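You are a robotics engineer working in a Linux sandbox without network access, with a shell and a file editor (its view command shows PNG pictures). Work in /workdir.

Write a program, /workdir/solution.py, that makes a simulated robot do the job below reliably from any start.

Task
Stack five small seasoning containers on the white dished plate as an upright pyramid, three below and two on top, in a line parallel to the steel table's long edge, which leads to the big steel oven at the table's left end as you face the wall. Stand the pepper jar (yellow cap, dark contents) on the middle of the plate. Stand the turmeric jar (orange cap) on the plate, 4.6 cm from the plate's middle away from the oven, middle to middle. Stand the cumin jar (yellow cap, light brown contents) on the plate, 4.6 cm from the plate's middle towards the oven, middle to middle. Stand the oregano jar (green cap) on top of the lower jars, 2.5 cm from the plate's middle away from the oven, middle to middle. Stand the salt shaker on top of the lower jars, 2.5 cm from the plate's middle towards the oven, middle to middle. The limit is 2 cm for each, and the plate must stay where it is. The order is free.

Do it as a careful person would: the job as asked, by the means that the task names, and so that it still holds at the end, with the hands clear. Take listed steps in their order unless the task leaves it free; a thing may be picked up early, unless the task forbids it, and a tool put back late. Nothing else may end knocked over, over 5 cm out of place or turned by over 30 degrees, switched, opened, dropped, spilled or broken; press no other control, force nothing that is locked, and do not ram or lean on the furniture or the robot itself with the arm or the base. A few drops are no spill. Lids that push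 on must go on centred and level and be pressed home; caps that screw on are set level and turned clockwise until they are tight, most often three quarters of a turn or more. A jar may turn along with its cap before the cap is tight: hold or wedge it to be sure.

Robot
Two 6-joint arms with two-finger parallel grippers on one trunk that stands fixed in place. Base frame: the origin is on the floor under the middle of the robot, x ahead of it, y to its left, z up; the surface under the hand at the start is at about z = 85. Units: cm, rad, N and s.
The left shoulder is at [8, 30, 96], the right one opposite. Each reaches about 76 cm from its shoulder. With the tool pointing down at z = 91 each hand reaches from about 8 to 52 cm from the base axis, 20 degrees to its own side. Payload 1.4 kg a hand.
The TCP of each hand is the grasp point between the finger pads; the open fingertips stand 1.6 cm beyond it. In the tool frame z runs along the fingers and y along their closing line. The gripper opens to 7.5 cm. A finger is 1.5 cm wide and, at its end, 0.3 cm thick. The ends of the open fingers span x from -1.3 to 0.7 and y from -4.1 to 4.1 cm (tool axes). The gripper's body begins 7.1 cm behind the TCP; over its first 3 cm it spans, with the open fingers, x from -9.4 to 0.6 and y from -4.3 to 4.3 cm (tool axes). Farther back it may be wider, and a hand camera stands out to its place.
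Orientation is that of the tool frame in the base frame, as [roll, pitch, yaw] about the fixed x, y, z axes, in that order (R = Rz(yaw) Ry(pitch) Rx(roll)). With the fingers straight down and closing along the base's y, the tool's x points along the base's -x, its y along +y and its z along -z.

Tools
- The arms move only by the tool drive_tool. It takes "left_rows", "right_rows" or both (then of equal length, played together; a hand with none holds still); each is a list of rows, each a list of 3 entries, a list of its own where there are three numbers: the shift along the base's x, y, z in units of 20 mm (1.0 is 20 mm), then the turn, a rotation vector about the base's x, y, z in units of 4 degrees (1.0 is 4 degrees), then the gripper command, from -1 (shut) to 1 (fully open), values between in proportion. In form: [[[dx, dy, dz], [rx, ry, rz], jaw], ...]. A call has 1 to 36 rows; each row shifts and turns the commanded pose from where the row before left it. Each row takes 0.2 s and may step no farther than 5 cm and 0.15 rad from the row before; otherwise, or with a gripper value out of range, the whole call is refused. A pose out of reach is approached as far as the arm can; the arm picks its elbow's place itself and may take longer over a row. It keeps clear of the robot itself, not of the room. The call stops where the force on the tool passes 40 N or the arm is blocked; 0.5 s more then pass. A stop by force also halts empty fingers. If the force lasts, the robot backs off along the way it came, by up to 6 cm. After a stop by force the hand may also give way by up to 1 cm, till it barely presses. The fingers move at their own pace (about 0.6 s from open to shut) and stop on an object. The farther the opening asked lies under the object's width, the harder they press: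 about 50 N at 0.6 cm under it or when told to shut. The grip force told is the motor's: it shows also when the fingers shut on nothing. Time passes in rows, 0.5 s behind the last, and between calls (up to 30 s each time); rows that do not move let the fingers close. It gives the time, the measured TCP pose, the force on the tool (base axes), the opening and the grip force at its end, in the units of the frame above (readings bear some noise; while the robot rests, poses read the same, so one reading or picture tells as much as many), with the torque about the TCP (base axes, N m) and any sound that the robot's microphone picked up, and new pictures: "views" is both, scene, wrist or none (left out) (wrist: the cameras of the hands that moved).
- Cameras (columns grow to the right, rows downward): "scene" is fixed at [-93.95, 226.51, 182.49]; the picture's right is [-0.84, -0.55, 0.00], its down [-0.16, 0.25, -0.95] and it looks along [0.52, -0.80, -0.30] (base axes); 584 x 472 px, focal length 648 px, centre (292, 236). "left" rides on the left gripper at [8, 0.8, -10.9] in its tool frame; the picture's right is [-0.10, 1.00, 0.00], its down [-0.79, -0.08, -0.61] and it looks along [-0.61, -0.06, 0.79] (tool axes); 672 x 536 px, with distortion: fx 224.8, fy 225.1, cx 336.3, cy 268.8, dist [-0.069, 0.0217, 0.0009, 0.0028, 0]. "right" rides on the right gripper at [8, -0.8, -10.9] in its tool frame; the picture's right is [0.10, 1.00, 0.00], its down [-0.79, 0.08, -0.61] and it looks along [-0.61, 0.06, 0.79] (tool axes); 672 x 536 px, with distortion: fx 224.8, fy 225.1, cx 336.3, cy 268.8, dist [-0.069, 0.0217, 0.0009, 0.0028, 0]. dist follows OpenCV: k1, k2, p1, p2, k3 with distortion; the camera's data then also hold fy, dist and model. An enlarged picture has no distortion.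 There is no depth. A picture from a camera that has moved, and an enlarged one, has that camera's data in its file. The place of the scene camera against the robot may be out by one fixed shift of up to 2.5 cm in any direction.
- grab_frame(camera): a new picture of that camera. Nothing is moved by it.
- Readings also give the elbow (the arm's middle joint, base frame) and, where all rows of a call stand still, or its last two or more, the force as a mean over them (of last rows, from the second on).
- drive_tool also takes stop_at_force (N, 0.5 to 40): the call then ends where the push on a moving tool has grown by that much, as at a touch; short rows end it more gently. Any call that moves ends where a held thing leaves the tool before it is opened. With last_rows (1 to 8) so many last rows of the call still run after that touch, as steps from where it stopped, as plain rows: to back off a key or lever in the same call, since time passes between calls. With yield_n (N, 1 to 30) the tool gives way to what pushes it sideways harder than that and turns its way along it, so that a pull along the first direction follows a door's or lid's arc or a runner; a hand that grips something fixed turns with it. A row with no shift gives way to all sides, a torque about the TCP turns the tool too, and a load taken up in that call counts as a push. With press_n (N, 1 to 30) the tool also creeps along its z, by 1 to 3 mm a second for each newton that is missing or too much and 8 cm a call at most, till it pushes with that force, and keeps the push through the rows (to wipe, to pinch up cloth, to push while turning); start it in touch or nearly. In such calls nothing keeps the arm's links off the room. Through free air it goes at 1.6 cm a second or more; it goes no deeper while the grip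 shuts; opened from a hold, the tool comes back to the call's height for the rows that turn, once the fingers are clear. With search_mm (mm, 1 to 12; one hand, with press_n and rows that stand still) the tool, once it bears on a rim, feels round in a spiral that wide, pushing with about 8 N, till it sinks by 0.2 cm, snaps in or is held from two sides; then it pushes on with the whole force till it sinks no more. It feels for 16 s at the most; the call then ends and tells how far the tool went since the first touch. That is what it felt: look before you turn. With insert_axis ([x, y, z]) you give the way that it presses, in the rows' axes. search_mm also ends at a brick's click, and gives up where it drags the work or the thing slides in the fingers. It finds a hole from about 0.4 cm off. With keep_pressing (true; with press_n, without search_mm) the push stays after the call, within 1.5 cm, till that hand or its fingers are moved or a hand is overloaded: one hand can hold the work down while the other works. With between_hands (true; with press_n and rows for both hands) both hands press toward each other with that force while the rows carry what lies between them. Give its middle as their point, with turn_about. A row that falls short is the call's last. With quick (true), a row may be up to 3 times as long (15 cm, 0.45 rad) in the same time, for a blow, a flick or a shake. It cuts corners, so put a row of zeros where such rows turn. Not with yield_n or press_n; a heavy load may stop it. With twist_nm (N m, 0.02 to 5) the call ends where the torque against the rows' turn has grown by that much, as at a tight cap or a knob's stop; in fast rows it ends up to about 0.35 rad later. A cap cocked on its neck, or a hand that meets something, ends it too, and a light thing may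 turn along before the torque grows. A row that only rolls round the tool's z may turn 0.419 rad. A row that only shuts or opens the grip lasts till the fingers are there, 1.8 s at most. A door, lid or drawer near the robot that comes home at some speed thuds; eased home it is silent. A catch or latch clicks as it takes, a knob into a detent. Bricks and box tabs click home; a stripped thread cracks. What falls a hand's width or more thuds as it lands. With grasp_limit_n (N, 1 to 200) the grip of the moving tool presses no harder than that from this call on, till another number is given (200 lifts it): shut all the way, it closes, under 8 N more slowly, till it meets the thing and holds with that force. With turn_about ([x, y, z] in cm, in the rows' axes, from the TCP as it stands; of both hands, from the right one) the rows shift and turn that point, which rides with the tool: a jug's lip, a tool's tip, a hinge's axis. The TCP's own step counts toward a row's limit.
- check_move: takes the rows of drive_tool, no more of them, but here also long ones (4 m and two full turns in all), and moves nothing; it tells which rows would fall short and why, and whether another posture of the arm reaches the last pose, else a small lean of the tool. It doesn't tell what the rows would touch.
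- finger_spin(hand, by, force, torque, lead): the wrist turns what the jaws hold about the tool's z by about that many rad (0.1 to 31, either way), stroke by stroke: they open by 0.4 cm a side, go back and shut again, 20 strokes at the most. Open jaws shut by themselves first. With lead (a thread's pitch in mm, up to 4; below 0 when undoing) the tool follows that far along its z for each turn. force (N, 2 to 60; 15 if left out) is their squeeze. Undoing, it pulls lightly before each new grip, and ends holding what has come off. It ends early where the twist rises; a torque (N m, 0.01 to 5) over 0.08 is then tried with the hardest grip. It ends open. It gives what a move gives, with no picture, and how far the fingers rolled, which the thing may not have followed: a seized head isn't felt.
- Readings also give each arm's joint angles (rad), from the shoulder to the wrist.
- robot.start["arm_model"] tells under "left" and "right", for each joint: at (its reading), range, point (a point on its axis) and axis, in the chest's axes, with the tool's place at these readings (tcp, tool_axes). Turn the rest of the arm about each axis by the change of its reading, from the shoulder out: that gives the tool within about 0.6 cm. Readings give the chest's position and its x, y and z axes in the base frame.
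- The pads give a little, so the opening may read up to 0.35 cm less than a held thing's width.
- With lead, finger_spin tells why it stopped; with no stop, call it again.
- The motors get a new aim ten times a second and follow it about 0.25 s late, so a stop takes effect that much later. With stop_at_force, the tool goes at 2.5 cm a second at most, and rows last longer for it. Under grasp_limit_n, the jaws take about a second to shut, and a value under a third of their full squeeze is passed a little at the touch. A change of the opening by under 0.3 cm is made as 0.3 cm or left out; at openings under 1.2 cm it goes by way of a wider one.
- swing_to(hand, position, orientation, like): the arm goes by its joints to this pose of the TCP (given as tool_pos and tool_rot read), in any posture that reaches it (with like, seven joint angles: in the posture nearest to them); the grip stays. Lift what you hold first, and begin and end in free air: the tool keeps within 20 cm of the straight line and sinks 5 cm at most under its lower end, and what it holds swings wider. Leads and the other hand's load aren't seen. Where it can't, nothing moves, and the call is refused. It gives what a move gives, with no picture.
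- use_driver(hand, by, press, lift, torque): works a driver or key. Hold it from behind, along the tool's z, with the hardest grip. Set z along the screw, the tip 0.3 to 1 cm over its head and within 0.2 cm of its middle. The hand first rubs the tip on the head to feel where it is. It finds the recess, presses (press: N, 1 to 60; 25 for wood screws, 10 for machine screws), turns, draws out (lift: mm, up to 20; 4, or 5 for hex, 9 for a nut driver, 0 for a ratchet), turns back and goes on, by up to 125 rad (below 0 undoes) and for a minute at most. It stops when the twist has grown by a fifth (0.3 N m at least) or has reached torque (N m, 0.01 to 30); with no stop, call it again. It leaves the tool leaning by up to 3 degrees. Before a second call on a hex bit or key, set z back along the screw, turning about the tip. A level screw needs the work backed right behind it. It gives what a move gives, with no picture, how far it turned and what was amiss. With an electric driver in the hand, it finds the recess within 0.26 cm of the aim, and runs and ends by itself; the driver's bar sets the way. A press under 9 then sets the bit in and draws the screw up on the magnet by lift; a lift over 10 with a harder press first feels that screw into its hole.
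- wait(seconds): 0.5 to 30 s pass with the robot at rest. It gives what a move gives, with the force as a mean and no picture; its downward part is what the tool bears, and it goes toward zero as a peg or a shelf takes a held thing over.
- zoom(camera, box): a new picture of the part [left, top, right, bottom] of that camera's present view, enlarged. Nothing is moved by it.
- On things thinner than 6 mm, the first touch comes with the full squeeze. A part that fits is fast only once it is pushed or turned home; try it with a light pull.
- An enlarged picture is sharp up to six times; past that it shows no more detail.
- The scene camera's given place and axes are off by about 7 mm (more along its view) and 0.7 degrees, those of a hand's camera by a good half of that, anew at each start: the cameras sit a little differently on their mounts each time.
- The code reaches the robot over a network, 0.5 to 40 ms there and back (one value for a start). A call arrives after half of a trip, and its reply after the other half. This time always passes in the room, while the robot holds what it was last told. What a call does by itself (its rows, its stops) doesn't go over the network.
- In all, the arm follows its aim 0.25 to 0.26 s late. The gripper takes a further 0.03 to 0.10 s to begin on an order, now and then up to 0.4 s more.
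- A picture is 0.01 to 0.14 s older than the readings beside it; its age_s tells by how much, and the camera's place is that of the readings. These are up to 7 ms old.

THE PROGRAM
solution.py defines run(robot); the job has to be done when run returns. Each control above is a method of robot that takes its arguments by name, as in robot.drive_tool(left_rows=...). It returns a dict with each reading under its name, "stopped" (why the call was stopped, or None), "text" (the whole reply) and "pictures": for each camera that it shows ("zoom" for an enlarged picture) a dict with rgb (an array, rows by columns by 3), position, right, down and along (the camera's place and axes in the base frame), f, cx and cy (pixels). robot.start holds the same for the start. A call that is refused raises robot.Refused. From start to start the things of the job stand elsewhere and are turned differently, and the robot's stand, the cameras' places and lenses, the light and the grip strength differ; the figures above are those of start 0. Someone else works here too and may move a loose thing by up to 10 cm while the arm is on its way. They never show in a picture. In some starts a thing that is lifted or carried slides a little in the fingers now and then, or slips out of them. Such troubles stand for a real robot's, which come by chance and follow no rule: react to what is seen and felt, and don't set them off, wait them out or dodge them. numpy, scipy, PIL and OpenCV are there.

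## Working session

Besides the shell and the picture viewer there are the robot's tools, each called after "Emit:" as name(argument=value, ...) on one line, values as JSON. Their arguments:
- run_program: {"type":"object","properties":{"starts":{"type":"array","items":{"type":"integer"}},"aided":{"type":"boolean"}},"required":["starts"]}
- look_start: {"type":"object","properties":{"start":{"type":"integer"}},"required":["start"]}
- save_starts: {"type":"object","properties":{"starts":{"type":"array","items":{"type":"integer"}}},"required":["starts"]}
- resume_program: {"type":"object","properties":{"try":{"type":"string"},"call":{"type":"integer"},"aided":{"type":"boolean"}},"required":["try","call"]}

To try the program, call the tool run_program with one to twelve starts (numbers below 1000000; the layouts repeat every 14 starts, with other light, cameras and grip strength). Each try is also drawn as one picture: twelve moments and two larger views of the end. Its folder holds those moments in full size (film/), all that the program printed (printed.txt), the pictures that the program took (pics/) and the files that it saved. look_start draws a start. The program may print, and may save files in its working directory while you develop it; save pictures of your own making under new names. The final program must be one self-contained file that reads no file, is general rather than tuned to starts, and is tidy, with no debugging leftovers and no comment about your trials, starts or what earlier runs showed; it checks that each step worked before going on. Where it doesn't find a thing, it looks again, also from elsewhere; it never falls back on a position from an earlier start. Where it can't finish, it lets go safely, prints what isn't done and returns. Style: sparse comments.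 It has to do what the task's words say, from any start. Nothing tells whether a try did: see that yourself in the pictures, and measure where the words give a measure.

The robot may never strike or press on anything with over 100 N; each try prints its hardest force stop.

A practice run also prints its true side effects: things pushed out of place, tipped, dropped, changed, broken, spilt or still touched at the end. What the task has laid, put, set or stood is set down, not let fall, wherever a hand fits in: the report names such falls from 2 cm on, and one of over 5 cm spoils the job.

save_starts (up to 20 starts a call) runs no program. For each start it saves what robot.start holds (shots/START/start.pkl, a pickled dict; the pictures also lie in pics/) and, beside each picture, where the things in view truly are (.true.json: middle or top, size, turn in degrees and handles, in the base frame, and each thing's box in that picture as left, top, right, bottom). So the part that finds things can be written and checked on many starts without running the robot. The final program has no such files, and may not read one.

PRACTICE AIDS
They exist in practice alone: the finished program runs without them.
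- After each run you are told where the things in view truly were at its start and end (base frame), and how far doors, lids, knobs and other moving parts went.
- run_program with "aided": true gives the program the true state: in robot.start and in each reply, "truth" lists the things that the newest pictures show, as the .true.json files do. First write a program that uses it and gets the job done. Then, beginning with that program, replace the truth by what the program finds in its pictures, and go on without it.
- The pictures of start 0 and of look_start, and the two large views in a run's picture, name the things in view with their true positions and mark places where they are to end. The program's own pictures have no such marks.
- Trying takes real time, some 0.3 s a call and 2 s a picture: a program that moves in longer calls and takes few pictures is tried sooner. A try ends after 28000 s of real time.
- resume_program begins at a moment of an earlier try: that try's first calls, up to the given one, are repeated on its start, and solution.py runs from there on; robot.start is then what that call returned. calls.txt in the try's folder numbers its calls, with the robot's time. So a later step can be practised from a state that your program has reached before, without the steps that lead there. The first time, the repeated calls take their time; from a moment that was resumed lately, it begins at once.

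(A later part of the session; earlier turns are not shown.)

```bash
cd /workdir && ls . src dev && wc -l src/*.py && cat dev/build.sh && cat src/a_geometry.py
```

```text
.:
__pycache__
dev
k0.py
pics
runs
shots
show_truth.py
solution.py
src
start0

dev:
build.sh
dbg.py
ed.py
elib.py
kin.py
layouts.py
mont.py
n.sh
score.py
spy.py
t1.py
t10.py
t11.py
t12.py
t13.py
t14.py
t15.py
t16.py
t17.py
t18.py
t19.py
t2.py
t20.py
t21.py
t22.py
t23.py
t24.py
t25.py
t26.py
t27.py
t28.py
t29.py
t3.py
t4.py
t5.py
t6.py
t7.py
t8.py
t9.py
v0.py

src:
a_geometry.py
b_vision.py
c_world.py
d_planner.py
e_job.py
  127 src/a_geometry.py
  372 src/b_vision.py
  493 src/c_world.py
  230 src/d_planner.py
  404 src/e_job.py
 1626 total
#!/bin/bash
cd /workdir
cat src/[a-g]_*.py > solution.py
[ "$1" = final ] || cat dev/spy.py >> solution.py
python -m py_compile solution.py && wc -l solution.py
"""Stack five seasoning containers on the plate as a pyramid.

The hand cameras fit outline models of the things; one Kalman filter holds the
things' places and the arms' calibration. Units: cm, and rad inside.
A stance is [x, y, z, pitch, heading] of a level gripper, its angles in degrees.
"""
import copy
import itertools
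from collections import Counter, namedtuple
from contextlib import suppress
from functools import partial

import cv2
import numpy as np
from scipy.ndimage import maximum_filter1d, minimum_filter1d
from scipy.sparse.csgraph import dijkstra
from scipy.spatial.transform import Rotation

TABLE = 85.0
UP = np.array([0.0, 0.0, 1.0])
SIDE = {'left': 1, 'right': -1}

UPPER_ARM, FOREARM, WRIST = 26.39, 25.22, 7.37
ELBOW_ZERO = 0.24
HAND = np.array([4.3, 0.0, 16.7])
JOINT_LOW = np.array([-2.5, -1.53, 0.0, -1.53, -1.53, -2.05])
JOINT_HIGH = np.array([2.5, 2.05, 2.8, 1.53, 1.53, 2.05])
JOINT_LAG = np.radians([0.18, 0.55, 0.4, 0.38, 0.25, 0.25])
OPEN = 7.5

# One finger's outline as the hand camera sees it: tool x, distance from the pad, tool z.
FINGER = np.array([
    (0.78, 1.88, -4.22), (0.77, 1.10, -2.32), (0.74, 0.69, -1.25), (0.69, 0.47, 0.22),
    (0.61, 0.25, 1.83), (0.45, 0.0, 1.60), (-0.43, 0.0, 1.68), (-1.35, -0.04, 0.49),
    (-2.74, 0.03, -1.09), (-4.48, 0.17, -3.01)])


class Trouble(Exception):
    """A step did not work."""


class Lost(Exception):
    """The job cannot be finished."""


def unit(v):
    return v / np.maximum(np.linalg.norm(v, axis=-1, keepdims=True), 1e-9)


def turn(rotvec):
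    return Rotation.from_rotvec(rotvec).as_matrix()


def turn_between(start, end):
    return Rotation.from_matrix(end @ np.swapaxes(start, -1, -2)).as_rotvec()


def about(axis, angle):
    """Rotation matrices about base axis number `axis`."""
    i, j = (axis + 1) % 3, (axis + 2) % 3
    m = np.zeros(np.shape(angle) + (3, 3))
    m[..., axis, axis] = 1
    m[..., i, i] = m[..., j, j] = np.cos(angle)
    m[..., j, i] = np.sin(angle)
    m[..., i, j] = -np.sin(angle)
    return m


def pose_of(stance):
    stance = np.asarray(stance, float)
    pitch, heading = np.radians(stance[..., 3]), np.radians(stance[..., 4])
    return stance[..., :3], about(2, heading) @ about(1, np.pi - pitch)


def stance_of(pos, rot):
    heading = np.arctan2(-rot[0, 1], rot[1, 1])
    pitch = np.arctan2(-rot[2, 0], -rot[2, 2])
    return np.r_[pos, np.degrees([pitch, heading])]


def forward(hand, q):
    """Tool position and axes, and a point and an axis for each joint."""
    base = np.array([6.0, 30.0 * SIDE[hand], 96.0])
    plane = about(2, q[..., 0])
    upper = plane @ about(1, q[..., 1])
    fore = upper @ about(1, q[..., 2])
    link = fore @ about(1, q[..., 3] + ELBOW_ZERO)
    rot = link @ about(0, -q[..., 4]) @ about(2, q[..., 5])
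    shoulder = base + 2.0 * plane[..., 0]
    elbow = shoulder + UPPER_ARM * upper[..., 2]
    knuckle = elbow + FOREARM * fore[..., 2]
    wrist = knuckle + WRIST * link[..., 2]
    points = [base, shoulder, elbow, knuckle, wrist, wrist]
    axes = [UP, plane[..., 1], plane[..., 1], plane[..., 1], -link[..., 0], rot[..., 2]]
    return wrist + rot @ HAND, rot, points, axes


def inverse(hand, pos, rot):
    """Joint angles for a tool pose, and the reach that is left over."""
    wrist = pos - rot @ HAND - [6.0, 30.0 * SIDE[hand], 96.0]
    swing = np.arctan2(wrist[..., 1], wrist[..., 0])
    local = about(2, -swing) @ rot
    yaw = np.arcsin(np.clip(local[..., 1, 2], -1, 1))
    lean = np.arctan2(local[..., 0, 2], local[..., 2, 2]) % (2 * np.pi)
    roll = np.arctan2(local[..., 1, 0], local[..., 1, 1])
    out = np.hypot(wrist[..., 0], wrist[..., 1]) - 2.0 - WRIST * np.sin(lean)
    high = wrist[..., 2] - WRIST * np.cos(lean)
    span = np.hypot(out, high)
    cosine = (span ** 2 - UPPER_ARM ** 2 - FOREARM ** 2) / (2 * UPPER_ARM * FOREARM)
    bend = np.arccos(np.clip(cosine, -1, 1))
    lift = np.arctan2(out, high) - np.arctan2(FOREARM * np.sin(bend), UPPER_ARM + FOREARM * np.cos(bend))
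    q = np.stack([swing, lift, bend, lean - lift - bend - ELBOW_ZERO, yaw, roll], -1)
    return q, UPPER_ARM + FOREARM - span


def frame_facing(axis, toward):
    """Rows: the direction across `axis` nearest to `toward`, sideways, and `axis`."""
    side = unit(np.cross(axis, toward + 1e-6))
    return np.stack([np.cross(side, axis), side, axis + 0 * side], -2)


def rings(profile, angles):
    return np.array([(r * np.cos(a), r * np.sin(a), z) for r, z in profile for a in angles])


def angle_between(a, b):
    return np.degrees(np.arccos(np.clip(unit(a) @ unit(b), -1, 1)))
```

```bash
cd /workdir && cat src/b_vision.py
```

```text
# Profiles are (radius, height above the foot).
JAR_CAP = [(1.90, 8.5), (1.95, 8.6), (1.95, 10.1), (1.88, 10.25), (1.75, 10.3)]
JAR_BODY = [(1.90, 0.03), (2.07, 0.17), (2.14, 0.5), (2.14, 7.0), (1.85, 8.5)]
JAR_LABEL = (1.0, 5.7)
SALT_CAP = [(1.63, 6.65), (1.63, 7.7), (1.45, 8.1), (0.6, 8.7)]
SALT_BODY = [(2.1, 0.0), (1.85, 5.5), (1.55, 6.65)]
SALT_FILL = [(1.83, 0.4), (1.67, 5.0)]
TIMER_CAP = [(3.05, 4.9), (2.9, 5.6), (2.0, 6.1)]
TIMER_BODY = [(3.1, 0.0), (3.1, 4.9)]
PLATE_RIM = (10.0, 2.0)
PLATE_FLOOR = 0.62

CIRCLE = np.linspace(0, 2 * np.pi, 48, endpoint=False)
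FRONT = np.linspace(-1.05, 1.05, 9)
HUES = {'yellow': (40, 62, 0.55), 'orange': (14, 29, 0.55), 'green': (105, 155, 0.33), 'red': (-14, 8, 0.5)}
TINTS = {'yellow': (0.5, 0.5, -1.0), 'orange': (1.0, -0.5, -0.5), 'green': (-1.2, 1.8, -0.6),
         'red': (1.0, -0.5, -0.5), 'white': (0.2, 0.3, 0.5), 'dark': (-0.2, -0.3, -0.5)}


def contrast_of(drop, tint):
    """How much a change of colour looks like the edge of something with this tint, or of anything."""
    return drop @ TINTS[tint] if tint else np.linalg.norm(drop, axis=-1) / np.sqrt(3)


class View:
    """A hand camera's picture; pos and rot are the present estimate of its true pose."""

    def __init__(self, picture, gains):
        self.rgb = picture['rgb'].astype(np.float32) * gains
        self.soft = cv2.GaussianBlur(self.rgb, (0, 0), 0.7)
        self.hsv = cv2.cvtColor(self.soft / 255, cv2.COLOR_RGB2HSV)
        self.hsv[..., 0] = (self.hsv[..., 0] + 30) % 360 - 30
        self.size = np.array(self.rgb.shape[1::-1])
        self.focal = np.array([picture['f'], picture.get('fy', picture['f'])])
        self.centre = np.array([picture['cx'], picture['cy']]) - 0.5
        self.dist = np.array(picture.get('dist', np.zeros(5)), float)
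        self.pos = np.array(picture['position'], float)
        self.rot = Rotation.from_matrix(np.transpose([picture[k] for k in ('right', 'down', 'along')])).as_matrix()
        self.patches = {colour: self.blobs(colour) for colour in HUES}

    def depth(self, points):
        return (points - self.pos) @ self.rot[:, 2]

    def project(self, points):
        local = (points - self.pos) @ self.rot
        depth = np.maximum(local[..., 2], 0.3)
        x, y = np.clip(local[..., 0] / depth, -3, 3), np.clip(local[..., 1] / depth, -3, 3)
        k1, k2, p1, p2, k3 = self.dist
        r = x * x + y * y
        gain = 1 + r * (k1 + r * (k2 + r * k3))
        bent = np.stack([x * gain + 2 * p1 * x * y + p2 * (r + 2 * x * x),
                         y * gain + 2 * p2 * x * y + p1 * (r + 2 * y * y)], -1)
        return bent * self.focal + self.centre

    def rays(self, pixels):
        flat = ((np.reshape(pixels, (-1, 1, 2)) - self.centre) / self.focal).astype(np.float64)
        flat = cv2.undistortPointsIter(flat, np.eye(3), self.dist, None, None, (3, 30, 1e-7))[:, 0]
        return unit(np.c_[flat, np.ones(len(flat))] @ self.rot.T)

    def at_height(self, pixel, z):
        ray = self.rays(pixel)[0]
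        return self.pos + ray * (z - self.pos[2]) / min(ray[2], -0.05)

    def inside(self, pixels, border=3):
        return ((pixels > border) & (pixels < self.size - 1 - border)).all(-1)

    def pick(self, image, pixels):
        """Nearest-pixel lookup."""
        index = np.clip(np.rint(pixels).astype(int), 0, self.size - 1)
        return image[index[..., 1], index[..., 0]]

    def coloured(self, colour):
        low, high, saturation = HUES[colour]
        hue = self.hsv[..., 0]
        return (hue > low) & (hue < high) & (self.hsv[..., 1] > saturation) & (self.hsv[..., 2] > 0.12)

    def blobs(self, colour):
        """Centres and areas of the patches of one cap colour, largest first."""
        mask = cv2.morphologyEx(self.coloured(colour).astype(np.uint8), cv2.MORPH_OPEN, np.ones((3, 3), np.uint8))
        count, labels, stats, centres = cv2.connectedComponentsWithStats(mask)
        found = []
        for i in range(1, count):
            left, top, width, height, area = stats[i]
            if area < 25:
                continue
            box = np.s_[top:top + height, left:left + width]
            value = np.median(self.hsv[box][labels[box] == i, 2])
            if value > (0.15 if colour == 'green' else 0.27):
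                found.append((centres[i], area))
        return sorted(found, key=lambda blob: -blob[1])

    def polygon(self, points):
        return cv2.convexHull(self.project(points).astype(np.float32))[:, 0]

    def silhouette(self, points, count):
        """Evenly spread points of a convex cloud's outline, and their outward normals in the picture."""
        local = (points - self.pos) @ self.rot
        flat = (local[:, :2] / np.maximum(local[:, 2:], 0.3)).astype(np.float32)
        hull = cv2.convexHull(flat, returnPoints=False)[:, 0]
        hull = np.r_[hull, hull[0]]
        way = np.r_[0, np.cumsum(np.linalg.norm(np.diff(flat[hull], axis=0), axis=1))]
        at = (np.arange(count)[:, None] + [0.5, 0.2, 0.8]) / count * way[-1]
        spots = np.stack([np.interp(at, way, points[hull, k]) for k in range(3)], -1)
        pixels = self.project(spots)
        return spots[:, 0], self.normals(pixels[:, 2] - pixels[:, 1], pixels[:, 0] - pixels[:, 0].mean(0))

    def curve(self, points, outward):
        """Normals in the picture of a curve, on the side of the directions `outward`."""
        pixels = self.project(points)
        return self.normals(np.gradient(pixels, axis=0), self.project(points + 0.1 * outward) - pixels)

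    @staticmethod
    def normals(tangents, outward):
        normals = unit(np.c_[tangents[:, 1], -tangents[:, 0]])
        return normals * np.where((normals * outward).sum(1) < 0, -1, 1)[:, None]

    def edges(self, pixels, normals, reach, tint):
        """Offsets along the normals to the best edges within reach, and their contrast."""
        steps = np.arange(-np.ceil(reach.max()) - 1, np.ceil(reach.max()) + 1.1, 0.5)
        lines = pixels[:, None] + steps[:, None] * normals[:, None]
        colours = 0
        for slide in (-1.0, 0.0, 1.0):
            grid = (lines + slide * normals[:, None, ::-1] * [1, -1]).astype(np.float32)
            colours += cv2.remap(self.soft, grid, None, cv2.INTER_LINEAR, borderMode=cv2.BORDER_REPLICATE) / 3
        drop = contrast_of(colours[:, :-2] - colours[:, 2:], tint)
        steps = steps[1:-1]
        nearness = np.exp(-0.7 * (steps / reach[:, None]) ** 2) * (abs(steps) <= reach[:, None])
        peak = (drop >= np.roll(drop, 1, 1)) & (drop >= np.roll(drop, -1, 1))
        score = (drop * nearness * peak)[:, 1:-1]
        best, row = score.argmax(1) + 1, np.arange(len(pixels))
        before, top, after = drop[row, best - 1], drop[row, best], drop[row, best + 1]
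        offsets = steps[best] + 0.25 * (before - after) / np.minimum(before - 2 * top + after, -1e-3)
        return offsets, top * (score.max(1) > 0)


def finger_points(width, side):
    return FINGER * [1, side, 1] + [0, side * width / 2, 0]


def find_camera_shift(views, mount):
    """How far the camera sits from its nominal place, from the outline of the open fingers."""
    view = copy.copy(views[0])
    view.pos, view.rot = mount
    share = np.array([0.125, 0.375, 0.625, 0.875])[:, None, None]
    corners = [finger_points(OPEN, side) for side in (-1, 1)]
    points = np.concatenate([(c[:-1] + share * np.diff(c, axis=0)).reshape(-1, 3) for c in corners])
    along = np.concatenate([np.tile(np.diff(c, axis=0), (len(share), 1)) for c in corners])
    tangents = unit(view.project(points + 0.01 * along) - view.project(points))
    slopes = []
    for other in views:
        grey = cv2.GaussianBlur(np.log(other.rgb.mean(2) + 12), (0, 0), 0.9)
        slopes.append(np.dstack([cv2.Sobel(grey, -1, 1, 0), cv2.Sobel(grey, -1, 0, 1)]))
    shift = np.zeros(3)
    for spans, steps in (((1.0, 1.0, 2.0), (0.08, 0.08, 0.2)), ((0.1, 0.1, 0.24), (0.02, 0.02, 0.04))):
        ranges = [np.arange(-span, span + 1e-6, step) for span, step in zip(spans, steps)]
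        shifts = shift + np.stack(np.meshgrid(*ranges), -1).reshape(-1, 3) @ view.rot.T
        pixels = view.project(points - shifts[:, None]).astype(np.float32)
        score = 0
        for slope in slopes:
            gx, gy = np.moveaxis(cv2.remap(slope, pixels, None, cv2.INTER_LINEAR), -1, 0)
            across = abs(gx * tangents[:, 1] - gy * tangents[:, 0])
            lengthwise = abs(gx * tangents[:, 0] + gy * tangents[:, 1])
            score = score + np.sqrt(np.maximum(across - lengthwise, 0)).mean(1)
        shift = shifts[score.argmax()]
    return shift


# An edge to look for. error is the model's in cm, part is 0 for the body and 1 for the cap, worth its weight as evidence.
Outline = namedtuple('Outline', 'points normals tint error part worth optional', defaults=[False])


class Thing:
    """A body of revolution. Its state is its foot and a tilt, in the base frame or its holder's.

    grips are the (height, width) at which it can be held; tiers the (radius, height) of cylinders that cover it.
    """
    tiers = [(3.2, 6.2)]

    def __init__(self, world, name, colour, body, cap):
        self.world, self.name, self.colour = world, name, colour
        self.index = world.reserve(6)
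        self.body, self.cap = rings(body, CIRCLE), rings(cap, CIRCLE)
        self.radius = max(r for r, _ in body + cap)
        self.height = cap[-1][1]
        self.cap_height = (cap[0][1] + cap[-1][1]) / 2
        self.rest_axis = UP
        self.holder = self.as_taken = None
        self.known = False
        self.misses = 0
        self.shades = ()

    def local(self):
        state = self.world.state[self.index]
        return state[:3], turn(state[3:]) @ self.rest_axis

    def pose(self):
        foot, axis = self.local()
        if self.holder:
            pos, rot = self.holder.pose()
            return pos + rot @ foot, rot @ axis
        return foot.copy(), axis

    @property
    def foot(self):
        return self.pose()[0]

    @property
    def upright(self):
        return self.pose()[1][2] > 0.95

    @property
    def missing(self):
        return not self.known or self.misses > 0

    def put(self, foot, axis=UP, spread=(3.0, 3.0, 0.02), tilt=0.1, holder=None):
        """Start the estimate anew; spread in cm and tilt in degrees are its uncertainty."""
        self.holder, self.known, self.misses = holder, True, 0
        if holder:
            pos, rot = holder.pose()
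            foot, axis = (foot - pos) @ rot, axis @ rot
        self.rest_axis = np.array(axis, float)
        self.world.forget(self.index, np.r_[foot, 0, 0, 0])
        self.loosen(spread, tilt)

    def find_at(self, foot, axis, spread):
        self.put(foot, axis, (spread, spread, 0.02))
        self.shades = ()

    def drop(self):
        """It has left the fingers: expect it below them."""
        self.put(self.world.ground(self.foot), spread=(1.5, 1.5, 0.02))
        self.misses = 1

    def take(self, arm):
        self.put(*self.pose(), spread=0.25, tilt=2.0, holder=arm)
        self.as_taken = self.local()

    def recall_hold(self, view=None):
        """Go back to how it was taken, and on to where it has slid in a picture."""
        pos, rot = self.holder.pose()
        self.put(pos + rot @ self.as_taken[0], rot @ self.as_taken[1], 0.25, 3.0, self.holder)
        if view:
            self.follow_slide(view)

    def follow_slide(self, view):
        """Search the plane between the fingers for the shift at which its outlines show best."""
        axis, rot = self.pose()[1], self.holder.pose()[1]
        ahead, down = np.meshgrid(np.arange(-2.4, 2.5, 0.2), np.arange(-1.2, 6.0, 0.1))
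        shifts = ahead[..., None] * unit(np.cross(rot[:, 1], axis)) - down[..., None] * axis
        light = np.log(view.soft + 15)
        score = 0.15 * (np.hypot(ahead, down) < 0.35) - 0.15 * (down < -0.35) - 0.08 * abs(ahead)
        for outline in self.outlines(view):
            pixels = view.project(outline.points + shifts[:, :, None])
            gap = 0.1 * view.focal[0] / np.maximum(view.depth(outline.points), 5.0)[:, None] * outline.normals
            drop = sum(np.sign(k) * view.pick(light, pixels - k * gap) for k in (-2, -0.8, 0.8, 2))
            step = np.tanh(np.maximum(contrast_of(drop, outline.tint), 0)).mean(-1)
            score += outline.worth * (step + maximum_filter1d(step, 3, axis=0)) / 2
        shift = shifts.reshape(-1, 3)[score.argmax()]
        if np.linalg.norm(shift) > 0.45:
            self.world.state[self.index][:3] += shift @ rot
            self.loosen((0.25, 0.08, 0.2), 2.5)
        return shift

    def loosen(self, spread, tilt=0.0):
        """Add uncertainty. For a held thing the last spread is along its axis, and the tilt is about the grip."""
        foot, axis = self.local()
        frame, arm = (frame_facing(axis, np.array([0.0, 1.0, 0.0])), foot) if self.holder else (np.eye(3), np.zeros(3))
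        across = np.eye(3) - np.outer(axis, axis)
        swing = np.r_[np.cross(np.eye(3), arm).T @ across, across] * np.radians(tilt)
        shift = np.r_[frame.T * spread, np.zeros((3, 3))]
        self.world.cov[self.index, self.index] += swing @ swing.T + shift @ shift.T

    def twists(self):
        """How each entry of the state moves this thing: rows are shift at the origin, then turn."""
        twists = self.holder.twists() if self.holder else np.zeros((6, len(self.world.state)))
        rot = self.holder.pose()[1] if self.holder else np.eye(3)
        twists[:, self.index] = np.block([[rot, np.cross(self.foot, rot.T).T], [np.zeros((3, 3)), rot]])
        return twists

    def posts(self):
        """Upright cylinders (x, y, radius, bottom, top) that cover it."""
        foot, axis = self.pose()
        if self.upright:
            return [(*(foot + axis * height)[:2], radius, 0.0, foot[2] + height) for radius, height in self.tiers]
        centres = foot + np.outer(np.linspace(1.0, self.height - 1.0, 6), axis)
        return [(x, y, self.radius, 0.0, z + self.radius) for x, y, z in centres]

    def frame(self, view):
        foot, axis = self.pose()
        return foot, frame_facing(axis, view.pos - foot)

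    def outlines(self, view):
        foot, frame = self.frame(view)
        points, normals = view.silhouette(foot + self.cap @ frame, 40)
        local = (points - foot) @ frame.T
        keep = (local[:, 0] > -0.3) | (local[:, 2] > self.cap[0, 2] + 0.2)
        if self.holder is not view.arm:
            return [Outline(points[keep], normals[keep], self.colour, *((0.02, 1, 2.0) if self.colour else (0.08, 1, 0.7)))]
        # Between the fingers a cap is in the shade.
        keep = local[:, 2] > self.cap[0, 2] + 0.2
        rim = foot + rings([self.cap[0, ::2]], FRONT) @ frame
        return [Outline(points[keep], normals[keep], None, 0.08, 1, 0.7),
                Outline(rim, view.curve(rim, -frame[2]), 'dark', 0.08, 1, 0.7, optional=True)]


class Jar(Thing):
    grips = [(5.2, 4.25), (9.4, 3.9)]
    tiers = [(2.15, 8.0), (1.95, 10.3)]

    def __init__(self, world, name, colour):
        super().__init__(world, name, colour, JAR_BODY, JAR_CAP)

    def outlines(self, view):
        foot, frame = self.frame(view)
        points, normals = view.silhouette(foot + self.body @ frame, 44)
        heights = (points - foot) @ frame[2]
        parts = super().outlines(view)
        for keep in (heights < 0.6, (heights >= 0.6) & (heights < 6.6)):
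            parts.append(Outline(points[keep], normals[keep], None, 0.07, 0, 0.6))
        for height, outward in zip(JAR_LABEL, (-frame[2], frame[2])):
            points = foot + rings([(2.15, height)], FRONT) @ frame
            parts.append(Outline(points, view.curve(points, outward), 'white', 0.04, 0, 0.8, optional=True))
        return parts

    def note_contents(self, view, labels):
        """Record how light the contents look above the label, against the cap."""
        foot, frame = self.frame(view)
        reds = []
        for part, profile in enumerate(([(2.1, 6.1), (2.1, 6.4)], [(1.95, 9.0), (1.95, 9.7)])):
            pixels = view.project(foot + rings(profile, np.linspace(-0.8, 0.8, 7)) @ frame)
            clear = view.inside(pixels) & (view.pick(labels, pixels) == self.world.label(self, part))
            if clear.sum() < 8:
                return
            reds.append(np.median(view.pick(view.soft, pixels[clear])[:, 0]))
        self.shades += (reds[0] / (reds[1] + 1),)


class Shaker(Thing):
    grips = [(4.2, 3.9), (7.4, 3.3)]
    tiers = [(2.1, 5.5), (1.65, 8.1), (0.9, 8.8)]

    def __init__(self, world):
        super().__init__(world, 'salt', None, SALT_BODY, SALT_CAP)
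        self.fill = rings(SALT_FILL, CIRCLE)
        sides = [np.pi / 2, -np.pi / 2]
        heights = (1.0, 2.0, 3.3, 4.3)
        front = (-0.6, -0.2, 0.2, 0.6)
        self.probe_in = np.r_[rings([(1.3, z) for z in heights], sides), rings([(1.8, 1.0)], front)]
        self.probe_out = np.r_[rings([(2.3, z) for z in heights], sides), rings([(2.2, 0.0)], front)]
        self.probe_groups = np.r_[[0, 1] * len(heights), [2] * len(front)]

    def outlines(self, view):
        foot, frame = self.frame(view)
        return super().outlines(view) + [Outline(*view.silhouette(foot + self.fill @ frame, 44), 'white', 0.04, 0, 2.0)]


class Plate(Thing):
    tiers = [PLATE_RIM]

    def __init__(self, world):
        super().__init__(world, 'plate', None, [(6.0, 0.0), PLATE_RIM], [PLATE_RIM])
        radius, height = PLATE_RIM
        self.probe_in = rings([(radius - 0.7, height)], CIRCLE[::2])
        self.probe_out = rings([(radius + 0.7, height)], CIRCLE[::2])
        self.probe_groups = np.arange(24) // 6

    def outlines(self, view):
        foot, frame = self.frame(view)
        points = foot + rings([PLATE_RIM], np.linspace(0, 2 * np.pi, 96, endpoint=False)) @ frame
        return [Outline(points, view.curve(points, unit(points - points.mean(0))), 'white', 0.05, 1, 2.0)]
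```

```bash
cd /workdir && cat src/c_world.py
```

```text
# Shares of a thing's outline: to count as seen, and to be believed in a new place.
SEEN, SURE = 0.4, 0.58


class Arm:
    """One arm: its readings and its calibration.

    The calibration holds joint offsets, the hand's shift and turn, the stand's shift,
    and the play in joints and place that changes from move to move.
    """
    STEADY = np.r_[np.radians([1.0, 1.2, 1.0, 2.5, 2.0, 3.0]), [0.4] * 3, np.radians([0.5] * 3), [0.2] * 3]
    PLAY = np.r_[np.radians([0.22, 0.08, 0.1, 0.12, 0.15, 0.15]), [0.06] * 3]

    def __init__(self, world, hand, start):
        self.world, self.hand, self.side = world, hand, SIDE[hand]
        self.index = world.reserve(24)
        self.play = slice(self.index.start + 15, self.index.stop)
        self.note(start)
        self.opening = OPEN
        self.lead = np.zeros(6)
        self.pictured_at = self.read[0]
        picture = start['pictures'][hand]
        height, width = picture['rgb'].shape[:2]
        wrist = picture['rgb'][height - 60:height - 15, width // 2 - 15:width // 2 + 40].mean((0, 1))
        self.gains = np.float32(np.clip(wrist[1] / wrist, 0.88, 1.14))
        self.start_view = view = View(picture, self.gains)
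        pos, rot = self.read
        self.mount = (view.pos - pos) @ rot, rot.T @ view.rot
        self.camera_shift = np.zeros(3)

    def note(self, reply):
        hand = self.hand
        self.read = np.array(reply[hand + '_tool_pos']), Rotation.from_euler('xyz', reply[hand + '_tool_rot']).as_matrix()
        self.width = reply[hand + '_width']

    def view_of(self, picture):
        view = View(picture, self.gains)
        rot = view.rot @ self.mount[1].T
        self.read = view.pos - rot @ self.mount[0], rot
        view.arm, view.readings = self, [(arm.read, arm.width) for arm in self.world.arms]
        return view

    def errors(self):
        state = self.world.state[self.index]
        return state[:6] + state[15:21], state[6:9], turn(state[9:12]), state[12:15] + state[21:]

    def pose(self):
        """Where the tool truly is."""
        joints, shift, twist, stand = self.errors()
        pos, rot = forward(self.hand, inverse(self.hand, *self.read)[0] + joints)[:2]
        return pos + rot @ shift + stand, rot @ twist

    def stance(self):
        return stance_of(*self.pose())

    def joints_for(self, pos, rot):
        """The joint readings that bring the tool truly to a pose, and the reach left over."""
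        joints, shift, twist, stand = self.errors()
        rot = rot @ twist.T
        q, spare = inverse(self.hand, pos - rot @ shift - stand, rot)
        q = q - joints
        return q, np.minimum(spare, (UPPER_ARM + FOREARM) * (1 - np.cos(np.maximum(q[..., 2], 0) / 2)))

    def reading_for(self, pos, rot):
        return forward(self.hand, self.joints_for(pos, rot)[0])[:2]

    def twists(self):
        pos, rot, points, axes = forward(self.hand, inverse(self.hand, *self.read)[0] + self.errors()[0])
        joints = np.r_[np.cross(points, axes).T, np.transpose(axes)]
        slide = np.eye(6, 3)
        twists = np.zeros((6, len(self.world.state)))
        twists[:, self.index] = np.c_[joints, slide @ rot, np.r_[np.cross(pos, rot.T).T, rot], slide, joints, slide]
        return twists

    def aim(self, view):
        pos, rot = self.pose()
        view.pos, view.rot = pos + rot @ (self.mount[0] + self.camera_shift), rot @ self.mount[1]

    def camera(self):
        """The camera where it is now, for projecting only."""
        view = copy.copy(self.start_view)
        self.aim(view)
        return view

    def refresh_play(self):
        """The farther the arm has gone since it was last seen, the less of its play is known."""
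        keep = 0.9 * np.exp(-np.linalg.norm(self.read[0] - self.pictured_at) / 3.0)
        self.pictured_at = self.read[0]
        world = self.world
        world.state[self.play] *= keep
        world.cov[self.play] *= keep
        world.cov[:, self.play] *= keep
        world.cov[self.play, self.play] += np.diag(self.PLAY ** 2 * (1 - keep ** 2))

    def loosen(self):
        self.world.cov[self.play, self.play] += np.diag((5 * self.PLAY) ** 2)

    def solids(self):
        """Convex clouds that cover the gripper: two fingers, its body, the wrist."""
        pos, rot = self.pose()
        heel = np.array([(x, y, -5.6) for x in (0.8, -9.3) for y in (0.0, 2.3)])
        clouds = [np.r_[finger_points(self.width, side), heel * [1, side, 1] + [0, side * self.width / 2, 0]]
                  for side in (-1, 1)]
        clouds.append(np.array(list(itertools.product((0.8, -9.4), (-4.5, 4.5), (-5.6, -9.0)))))
        clouds.append(rings([(3.1, -9.0), (3.1, -22.0)], CIRCLE[::6]) + [-4.3, 0, 0])
        return [pos + cloud @ rot.T for cloud in clouds]


class World:
    """The estimate of everything, and its update from pictures."""
    HAND_LABEL = 255

    def __init__(self, start):
        self.state = np.zeros(0)
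        self.bloom = self.reserve(1)
        self.arms = [Arm(self, hand, start) for hand in SIDE]
        self.pepper, self.cumin = Jar(self, 'pepper', 'yellow'), Jar(self, 'cumin', 'yellow')
        self.turmeric, self.oregano = Jar(self, 'turmeric', 'orange'), Jar(self, 'oregano', 'green')
        self.salt, self.plate = Shaker(self), Plate(self)
        self.timer = Thing(self, 'timer', 'red', TIMER_BODY, TIMER_CAP)
        self.containers = [self.pepper, self.cumin, self.turmeric, self.oregano, self.salt]
        self.things = self.containers + [self.timer, self.plate]
        self.extent = np.array([np.inf, -20.0]), np.array([-np.inf, 20.0])
        self.cov = np.zeros((len(self.state),) * 2)
        for arm in self.arms:
            self.cov[arm.index, arm.index] = np.diag(np.r_[Arm.STEADY, Arm.PLAY] ** 2)
        heights = [arm.index.start + 14 for arm in self.arms]
        self.cov[np.ix_(heights, heights)] += 0.7 ** 2

    def reserve(self, count):
        self.state = np.r_[self.state, np.zeros(count)]
        return slice(len(self.state) - count, len(self.state))

    def forget(self, index, value):
        self.state[index] = value
        self.cov[index] = self.cov[:, index] = 0

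    def other(self, arm):
        return self.arms[arm is self.arms[0]]

    def missing(self):
        """What the job needs and has not been seen where it should be, or has not been told apart."""
        return [thing for thing in self.containers + [self.plate]
                if thing.missing or (thing.colour == 'yellow' and not thing.shades)]

    def load_of(self, arm):
        return next((thing for thing in self.containers if thing.holder is arm), None)

    def known(self):
        return [thing for thing in self.things if thing.known]

    def in_view(self, view):
        found = []
        for thing in self.known():
            foot, frame = thing.frame(view)
            points = foot + np.r_[thing.body, thing.cap] @ frame
            ahead = view.depth(points) > 2.0
            if (ahead.all() or thing is self.plate) and (view.inside(view.project(points)) & ahead).any():
                found.append(thing)
        return found

    def label(self, thing, part):
        return 2 * self.things.index(thing) + part + 1

    def draw(self, view, things):
        """A picture of which part of which thing should show where, and each label's distance."""
        shapes = []
        for thing in things:
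            if thing is not self.plate:
                foot, frame = thing.frame(view)
                distance = np.linalg.norm(np.cross(foot - view.pos, frame[2])) if frame[2, 2] > 0.7 else \
                    np.linalg.norm(foot + frame[2] * thing.height / 2 - view.pos)
                distance = 0.2 if thing.holder is view.arm else distance
                shapes.append((distance, self.label(thing, 0), foot + thing.body @ frame))
                shapes.append((distance - 0.01, self.label(thing, 1), foot + thing.cap @ frame))
        for arm in self.arms:
            for cloud, own in zip(arm.solids(), (0.5, 0.5, 0.1, 0.1)):
                cloud = cloud[view.depth(cloud) > 0.5]
                if len(cloud) > 3:
                    distance = own if arm is view.arm else np.linalg.norm(cloud - view.pos, axis=1).min() - 1.0
                    shapes.append((distance, self.HAND_LABEL, cloud))
        labels = np.zeros(view.rgb.shape[:2], np.uint8)
        distances = np.full(labels.shape, 1e3, np.float32)
        for distance, label, cloud in sorted(shapes, key=lambda shape: -shape[0]):
            polygon = np.int32(view.polygon(cloud) * 4)
            cv2.fillConvexPoly(labels, polygon, label, shift=2)
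            cv2.fillConvexPoly(distances, polygon, float(distance), shift=2)
        return labels, distances

    def slopes(self, view, thing, points, normals):
        """Derivatives by the state of the points' places in the picture along the normals."""
        pixels = view.project(points)
        pull = np.stack([((view.project(points + 0.01 * step) - pixels) * normals).sum(1) for step in np.eye(3)], 1) / 0.01
        return np.c_[pull, np.cross(points, pull)] @ (thing.twists() - view.arm.twists())

    def solve(self, prior, slopes, errors, weights):
        """One Gauss-Newton step from the prior state; returns the covariance after it."""
        information = slopes.T @ (slopes * weights[:, None])
        cov = np.linalg.solve(np.eye(len(prior)) + self.cov @ information, self.cov)
        self.state = prior + cov @ slopes.T @ (weights * (errors + slopes @ (self.state - prior)))
        return (cov + cov.T) / 2

    def cap_spot(self, view, thing):
        """The cap's middle, its pixel and its area in the picture."""
        foot, frame = thing.frame(view)
        polygon = view.polygon(foot + thing.cap @ frame)
        moments = cv2.moments(polygon)
        area = max(moments['m00'], 1e-6)
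        return foot + frame[2] * thing.cap_height, np.array([moments['m10'], moments['m01']]) / area, area

    def match_caps(self, view, things):
        """Pair each coloured cap with the nearest patch that its uncertainty allows."""
        options = []
        for thing in things:
            if thing.colour and thing.holder is not view.arm:
                middle, pixel, area = self.cap_spot(view, thing)
                slopes = self.slopes(view, thing, np.array([middle, middle]), np.eye(2))
                spread = slopes @ self.cov @ slopes.T + np.eye(2) * (1.0 + 0.03 * area)
                for number, (centre, size) in enumerate(view.patches[thing.colour]):
                    miss = (centre - pixel) @ np.linalg.solve(spread, centre - pixel)
                    if miss < 14 and 0.15 < size / area < 3.0:
                        options.append((miss + 6 * np.log(size / area) ** 2, thing, number))
        pairs, taken = {}, set()
        for _, thing, number in sorted(options, key=lambda option: option[0]):
            if thing not in pairs and (thing.colour, number) not in taken:
                pairs[thing] = view.patches[thing.colour][number]
                taken.add((thing.colour, number))
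        return pairs

    def fit_caps(self, view, prior, pairs):
        cov = self.cov
        for step in range(4 if pairs else 0):
            slopes, errors, weights = [], [], []
            for thing, (centre, size) in pairs.items():
                middle, pixel, area = self.cap_spot(view, thing)
                noise = 1.0 + np.sqrt(area) * (0.05 + 0.5 * min(abs(1 - size / area), 1.0))
                slopes.append(self.slopes(view, thing, np.array([middle, middle]), np.eye(2)))
                errors.append(centre - pixel)
                weights.append(np.ones(2) / (noise ** 2 + (step > 0) * (errors[-1] @ errors[-1]) / 2))
            cov = self.solve(prior, *map(np.concatenate, (slopes, errors, weights)))
            view.arm.aim(view)
        return cov

    def find_edges(self, view, things, cov):
        """For each outline: its thing, itself, the part in sight, slopes, offsets to the edges, noise, doubt, and which were found."""
        labels, distances = self.draw(view, things)
        found = []
        for thing in things:
            for outline in thing.outlines(view):
                points, normals, tint, error, part = outline[:5]
                pixels = view.project(points)
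                scale = view.focal[0] / np.maximum(view.depth(points), 1.0)
                margin = (1.5 + 0.1 * scale)[:, None] * normals
                inner, outer = view.pick(labels, pixels - margin), view.pick(labels, pixels + 1.5 * margin)
                own = self.label(thing, part)
                if thing is self.plate:
                    clear = (inner == 0) & (outer == 0)
                else:
                    behind = view.pick(distances, pixels + 1.5 * margin) > view.pick(distances, pixels - margin) - 0.02
                    alike = [self.label(other, k) for other in things for k in (0, 1)
                             if other is not thing and tint in ('yellow', 'orange') and other.colour in ('yellow', 'orange')]
                    clear = (inner == own) & behind & ~np.isin(outer, alike + [own + 1] * (part == 0))
                clear &= view.inside(pixels, 5) & (view.depth(points) > 2.0)
                if clear.sum() < 3:
                    continue
                points, normals, pixels, scale = points[clear], normals[clear], pixels[clear], scale[clear]
                slopes = self.slopes(view, thing, points, normals)
                slopes[:, self.bloom] = bool(tint)
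                doubt = np.sqrt(np.maximum(np.einsum('ij,jk,ik->i', slopes, cov, slopes), 0))
                noise = np.hypot(0.25, error * scale * (4 if thing is self.timer else 1))
                reach = np.clip(3 * np.hypot(doubt, noise), 2.0, np.maximum(0.9 * scale, 4.0))
                offsets, contrast = view.edges(pixels, normals, reach, tint)
                good = contrast > max(9.0 if outline.optional else 3.0 if tint else 5.0, 0.3 * np.percentile(contrast, 80) * bool(tint))
                offsets = offsets - self.state[self.bloom] * bool(tint)
                found.append((thing, outline, clear.mean(), slopes, offsets, noise, doubt, good))
        return found

    def fit_edges(self, view, prior, things, cov, rounds):
        for _ in range(rounds):
            found = self.find_edges(view, things, cov)
            if not found:
                return cov, found
            slopes, offsets, noise, doubt, good = (np.concatenate([row[k] for row in found]) for k in range(3, 8))
            # Neighbouring points of one outline err alike, so each outline counts as a few points.
            shared = np.concatenate([np.full(len(row[7]), max(row[7].sum() / 10, 1.0)) for row in found])
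            start, errors, tolerance = self.state.copy(), offsets, np.hypot(noise, doubt)
            for _ in range(4):
                weights = good / (1 + (errors / (1.5 * tolerance)) ** 2) ** 2 / (noise ** 2 + 0.3 * (tolerance - noise) ** 2) / shared
                self.state = start
                cov = self.solve(prior, slopes, offsets, weights)
                errors = offsets - slopes @ (self.state - start)
                tolerance = noise + 0.5 * (tolerance - noise)
            view.arm.aim(view)
        return cov, self.find_edges(view, things, cov)

    @staticmethod
    def judge(found):
        """For each thing that should show: the share of its outlines that does."""
        hits, totals = {}, {}
        for thing, outline, in_sight, _, offsets, noise, _, good in found:
            share = np.mean(good & (abs(offsets) < 0.4 + 2.5 * noise))
            weight = outline.worth * min(2 * in_sight, 1) * (share if outline.optional else 1)
            hits[thing] = hits.get(thing, 0) + weight * share
            totals[thing] = totals.get(thing, 0) + weight
        return {thing: hits[thing] / total for thing, total in totals.items() if total > 1.1}

    def recall(self, view):
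        """Take the arms to be where they were in this picture."""
        for arm, reading in zip(self.arms, view.readings):
            arm.read, arm.width = reading
        view.arm.aim(view)

    def align(self, views):
        """First fit: the caps' places and the arms' calibration, from the colour patches of all views."""
        for colour in HUES:
            things = [thing for thing in self.things if thing.colour == colour]
            sightings = [self.cap_feet(view, things[0])[:len(things)] for view in views]
            for thing, (foot, _) in zip(things, max(sightings, key=lambda spots: (len(spots), spots[-1][1] if spots else 0))):
                thing.put(foot, spread=(8.0, 8.0, 0.02))
        prior, cov = self.state.copy(), self.cov
        for tolerance in (40, 30, 20, 14, 10, 7, 5, 4):
            rows = []
            for view in views:
                self.recall(view)
                for thing in self.in_view(view):
                    middle, pixel, area = self.cap_spot(view, thing)
                    errors = [centre - pixel for centre, size in view.patches[thing.colour] if 0.3 < size / area < 2.5]
                    if errors:
                        error = min(errors, key=np.linalg.norm)
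                        weight = 1 / (4 + 0.01 * area) / (1 + error @ error / tolerance ** 2) ** 2
                        rows.append((self.slopes(view, thing, np.array([middle, middle]), np.eye(2)), error, [weight] * 2))
            if rows:
                cov = self.solve(prior, *map(np.concatenate, zip(*rows)))
        self.cov = 0.96 * cov + 0.04 * self.cov

    def save(self):
        return self.state.copy(), self.cov.copy(), [dict(vars(thing)) for thing in self.things]

    def restore(self, saved):
        self.state, self.cov = saved[0].copy(), saved[1].copy()
        for thing, values in zip(self.things, saved[2]):
            vars(thing).update(values)

    def fit(self, view):
        """Fit the estimate to a picture, leaving out what does not show. Returns how well each thing showed (0 to 1)."""
        self.recall(view)
        prior, things, failed = self.state.copy(), self.in_view(view), {}
        while True:
            cov = self.fit_caps(view, prior, self.match_caps(view, things))
            cov, found = self.fit_edges(view, prior, things, cov, 4)
            shares = self.judge(found)
            if min(shares.values(), default=1) >= SEEN:
                self.cov = cov
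                return {**shares, **failed}
            failed.update({thing: share for thing, share in shares.items() if share < SEEN})
            things = [thing for thing in things if thing not in failed]
            self.state = prior.copy()
            view.arm.aim(view)

    def guesses(self, view, thing, others):
        """Changes to the estimate that might explain why a thing did not show as expected."""
        if thing.holder:
            return [partial(thing.recall_hold, view), partial(thing.loosen, 0.3, 6.0)]
        guesses = [partial(thing.loosen, (0.8, 0.8, 0.05), 2.0)] * (thing in self.in_view(view))
        if others is not None:
            for foot, axis, spread in self.candidates(view, thing, others):
                if not thing.known or np.linalg.norm(foot - thing.foot) > 1.5:
                    guesses.append(partial(thing.find_at, foot, axis, spread))
        return guesses

    def observe(self, view, others=None):
        """Update from one picture and return the things seen.

        Given a list of other recent views, missing things are also sought elsewhere.
        """
        self.recall(view)
        for arm in self.arms:
            arm.refresh_play()
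        view.arm.aim(view)
        for thing in self.known():
            thing.loosen(*(((0.05, 0.05, 0.15), 2.0) if thing.holder else ((0.03, 0.03, 0.0), 0.0)))
        if self.load_of(view.arm):
            self.load_of(view.arm).follow_slide(view)
        self.forget(self.bloom, 0.0)
        self.cov[self.bloom, self.bloom] = 0.2 ** 2
        prior = self.save()
        shares, result = self.fit(view), self.save()
        for thing in [None] + self.things:
            self.restore(result)
            self.recall(view)
            if not thing:
                guesses = [view.arm.loosen] if sum(shares.values()) < 0.7 * len(shares) else []
            elif shares.get(thing, not thing.missing) < SURE:
                guesses = self.guesses(view, thing, others if shares.get(thing, 0) < SEEN else None)
            else:
                continue
            base = prior
            for guess in guesses:
                self.restore(base)
                self.recall(view)
                guess()
                changed, trial = self.save(), self.fit(view)
                gain = sum(share - shares.get(each, 0 if each is thing else share) for each, share in trial.items())
                if gain > 0.15 and trial.get(thing, not thing) >= SURE:
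                    prior, shares, result = changed, trial, self.save()
        self.restore(result)
        self.recall(view)
        for thing, share in shares.items():
            thing.misses = 0 if share >= SEEN else thing.misses + 1
        for pair in itertools.combinations([thing for thing in self.known() if thing in self.containers], 2):
            if not any(thing.holder or thing.misses for thing in pair) and np.linalg.norm(pair[0].foot - pair[1].foot) < 2.5:
                min(pair, key=lambda thing: shares.get(thing, 0) + bool(thing.colour)).known = False
        seen = {thing: share for thing, share in shares.items() if share >= SEEN and thing.known}
        labels = self.draw(view, self.in_view(view))[0]
        for jar in seen.keys() & {self.pepper, self.cumin}:
            jar.note_contents(view, labels)
        self.shares = shares
        return set(seen)

    def take_stock(self):
        """Name the yellow-capped jars (the pepper is the darker), and note how far the table is known to reach."""
        if np.median(self.pepper.shades) > np.median(self.cumin.shades):
            self.pepper, self.cumin = self.cumin, self.pepper
            self.pepper.name, self.cumin.name = 'pepper', 'cumin'
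        for thing in self.known():
            if thing.upright:
                radius = min(thing.radius, 6.0)
                self.extent = np.minimum(self.extent[0], thing.foot[:2] - radius), np.maximum(self.extent[1], thing.foot[:2] + radius)

    @staticmethod
    def held_at(thing):
        """How far up a held thing the fingers are."""
        foot, axis = thing.local()
        return -foot @ axis

    def ground(self, point):
        """The point on the table or the plate below a point."""
        on_plate = self.plate.known and np.linalg.norm((point - self.plate.foot)[:2]) < PLATE_RIM[0] - 1
        return np.r_[point[:2], TABLE + PLATE_FLOOR * on_plate]

    def cap_feet(self, view, thing):
        """Places where a patch of the right colour and size could be its cap, with the patch's area."""
        self.recall(view)
        spots = []
        for centre, size in view.patches[thing.colour]:
            foot = self.ground(view.at_height(centre, TABLE + thing.cap_height))
            foot[:2] = view.at_height(centre, foot[2] + thing.cap_height)[:2]
            if on_table(foot, 8.0) and 0.45 < size / (cv2.contourArea(view.polygon(foot + thing.cap)) + 1) < 1.9:
                spots.append((foot, size))
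        return spots

    def candidates(self, view, thing, others):
        """Where else a missing thing might be: foot, axis and spread."""
        if not thing.colour:
            foot, score = self.sweep(thing, [view] + [other for other in others if other is not view])
            self.recall(view)
            return [(foot if thing is self.plate else self.ground(foot), UP, 0.7)] * bool(score > 0.3)
        explained = [self.cap_spot(view, other) for other in self.in_view(view)
                     if other.colour == thing.colour and other is not thing and not other.missing]
        return [(foot, UP, 2.5) for foot, _ in self.cap_feet(view, thing)
                if all(np.linalg.norm(view.project(foot + UP * thing.cap_height) - centre) > 0.8 * np.sqrt(area)
                       for _, centre, area in explained)][:3]

    def sweep(self, thing, views):
        """Search the table for a white thing. Returns the best foot and its score."""
        feet = np.stack(np.meshgrid(np.arange(32, 92, 0.5), np.arange(-75, 75, 0.5), [TABLE]), -1).reshape(-1, 3)
        total, seen = np.zeros(len(feet)), np.zeros(len(feet))
        groups = thing.probe_groups == np.unique(thing.probe_groups)[:, None]
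        for view in views:
            self.recall(view)
            others = [other for other in self.in_view(view) if other is not thing]
            hidden = cv2.dilate(self.draw(view, others)[0], np.ones((3, 3), np.uint8)) > 0
            white = np.log(view.soft.min(2) + 15)
            frames = frame_facing(UP, view.pos - feet)
            inner, outer = (view.project(feet[:, None] + probe @ frames) for probe in (thing.probe_in, thing.probe_out))
            clear = view.inside(inner) & view.inside(outer) & ~view.pick(hidden, inner) & ~view.pick(hidden, outer)
            step = np.clip(view.pick(white, inner) - view.pick(white, outer), -0.2, 0.5) * 2
            counts = clear @ groups.T.astype(float)
            means = np.where(counts > 0, (step * clear) @ groups.T / np.maximum(counts, 1), 1.0)
            weight = clear.mean(1) ** 2
            total += weight * (means.min(1) + (step * clear).sum(1) / np.maximum(clear.sum(1), 1)) / 2
            seen += weight
        score = total / (seen + 0.5)
        for other in self.known():
            if other is not thing and not other.misses and self.plate not in (other, thing):
                score[np.linalg.norm(feet - other.foot, axis=1) < other.radius + thing.radius - 0.7] = 0
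        return feet[score.argmax()], score.max()


def on_table(foot, slack=0.0):
    return 32 - slack < foot[0] < 92 + slack and abs(foot[1]) < 75 + slack
```

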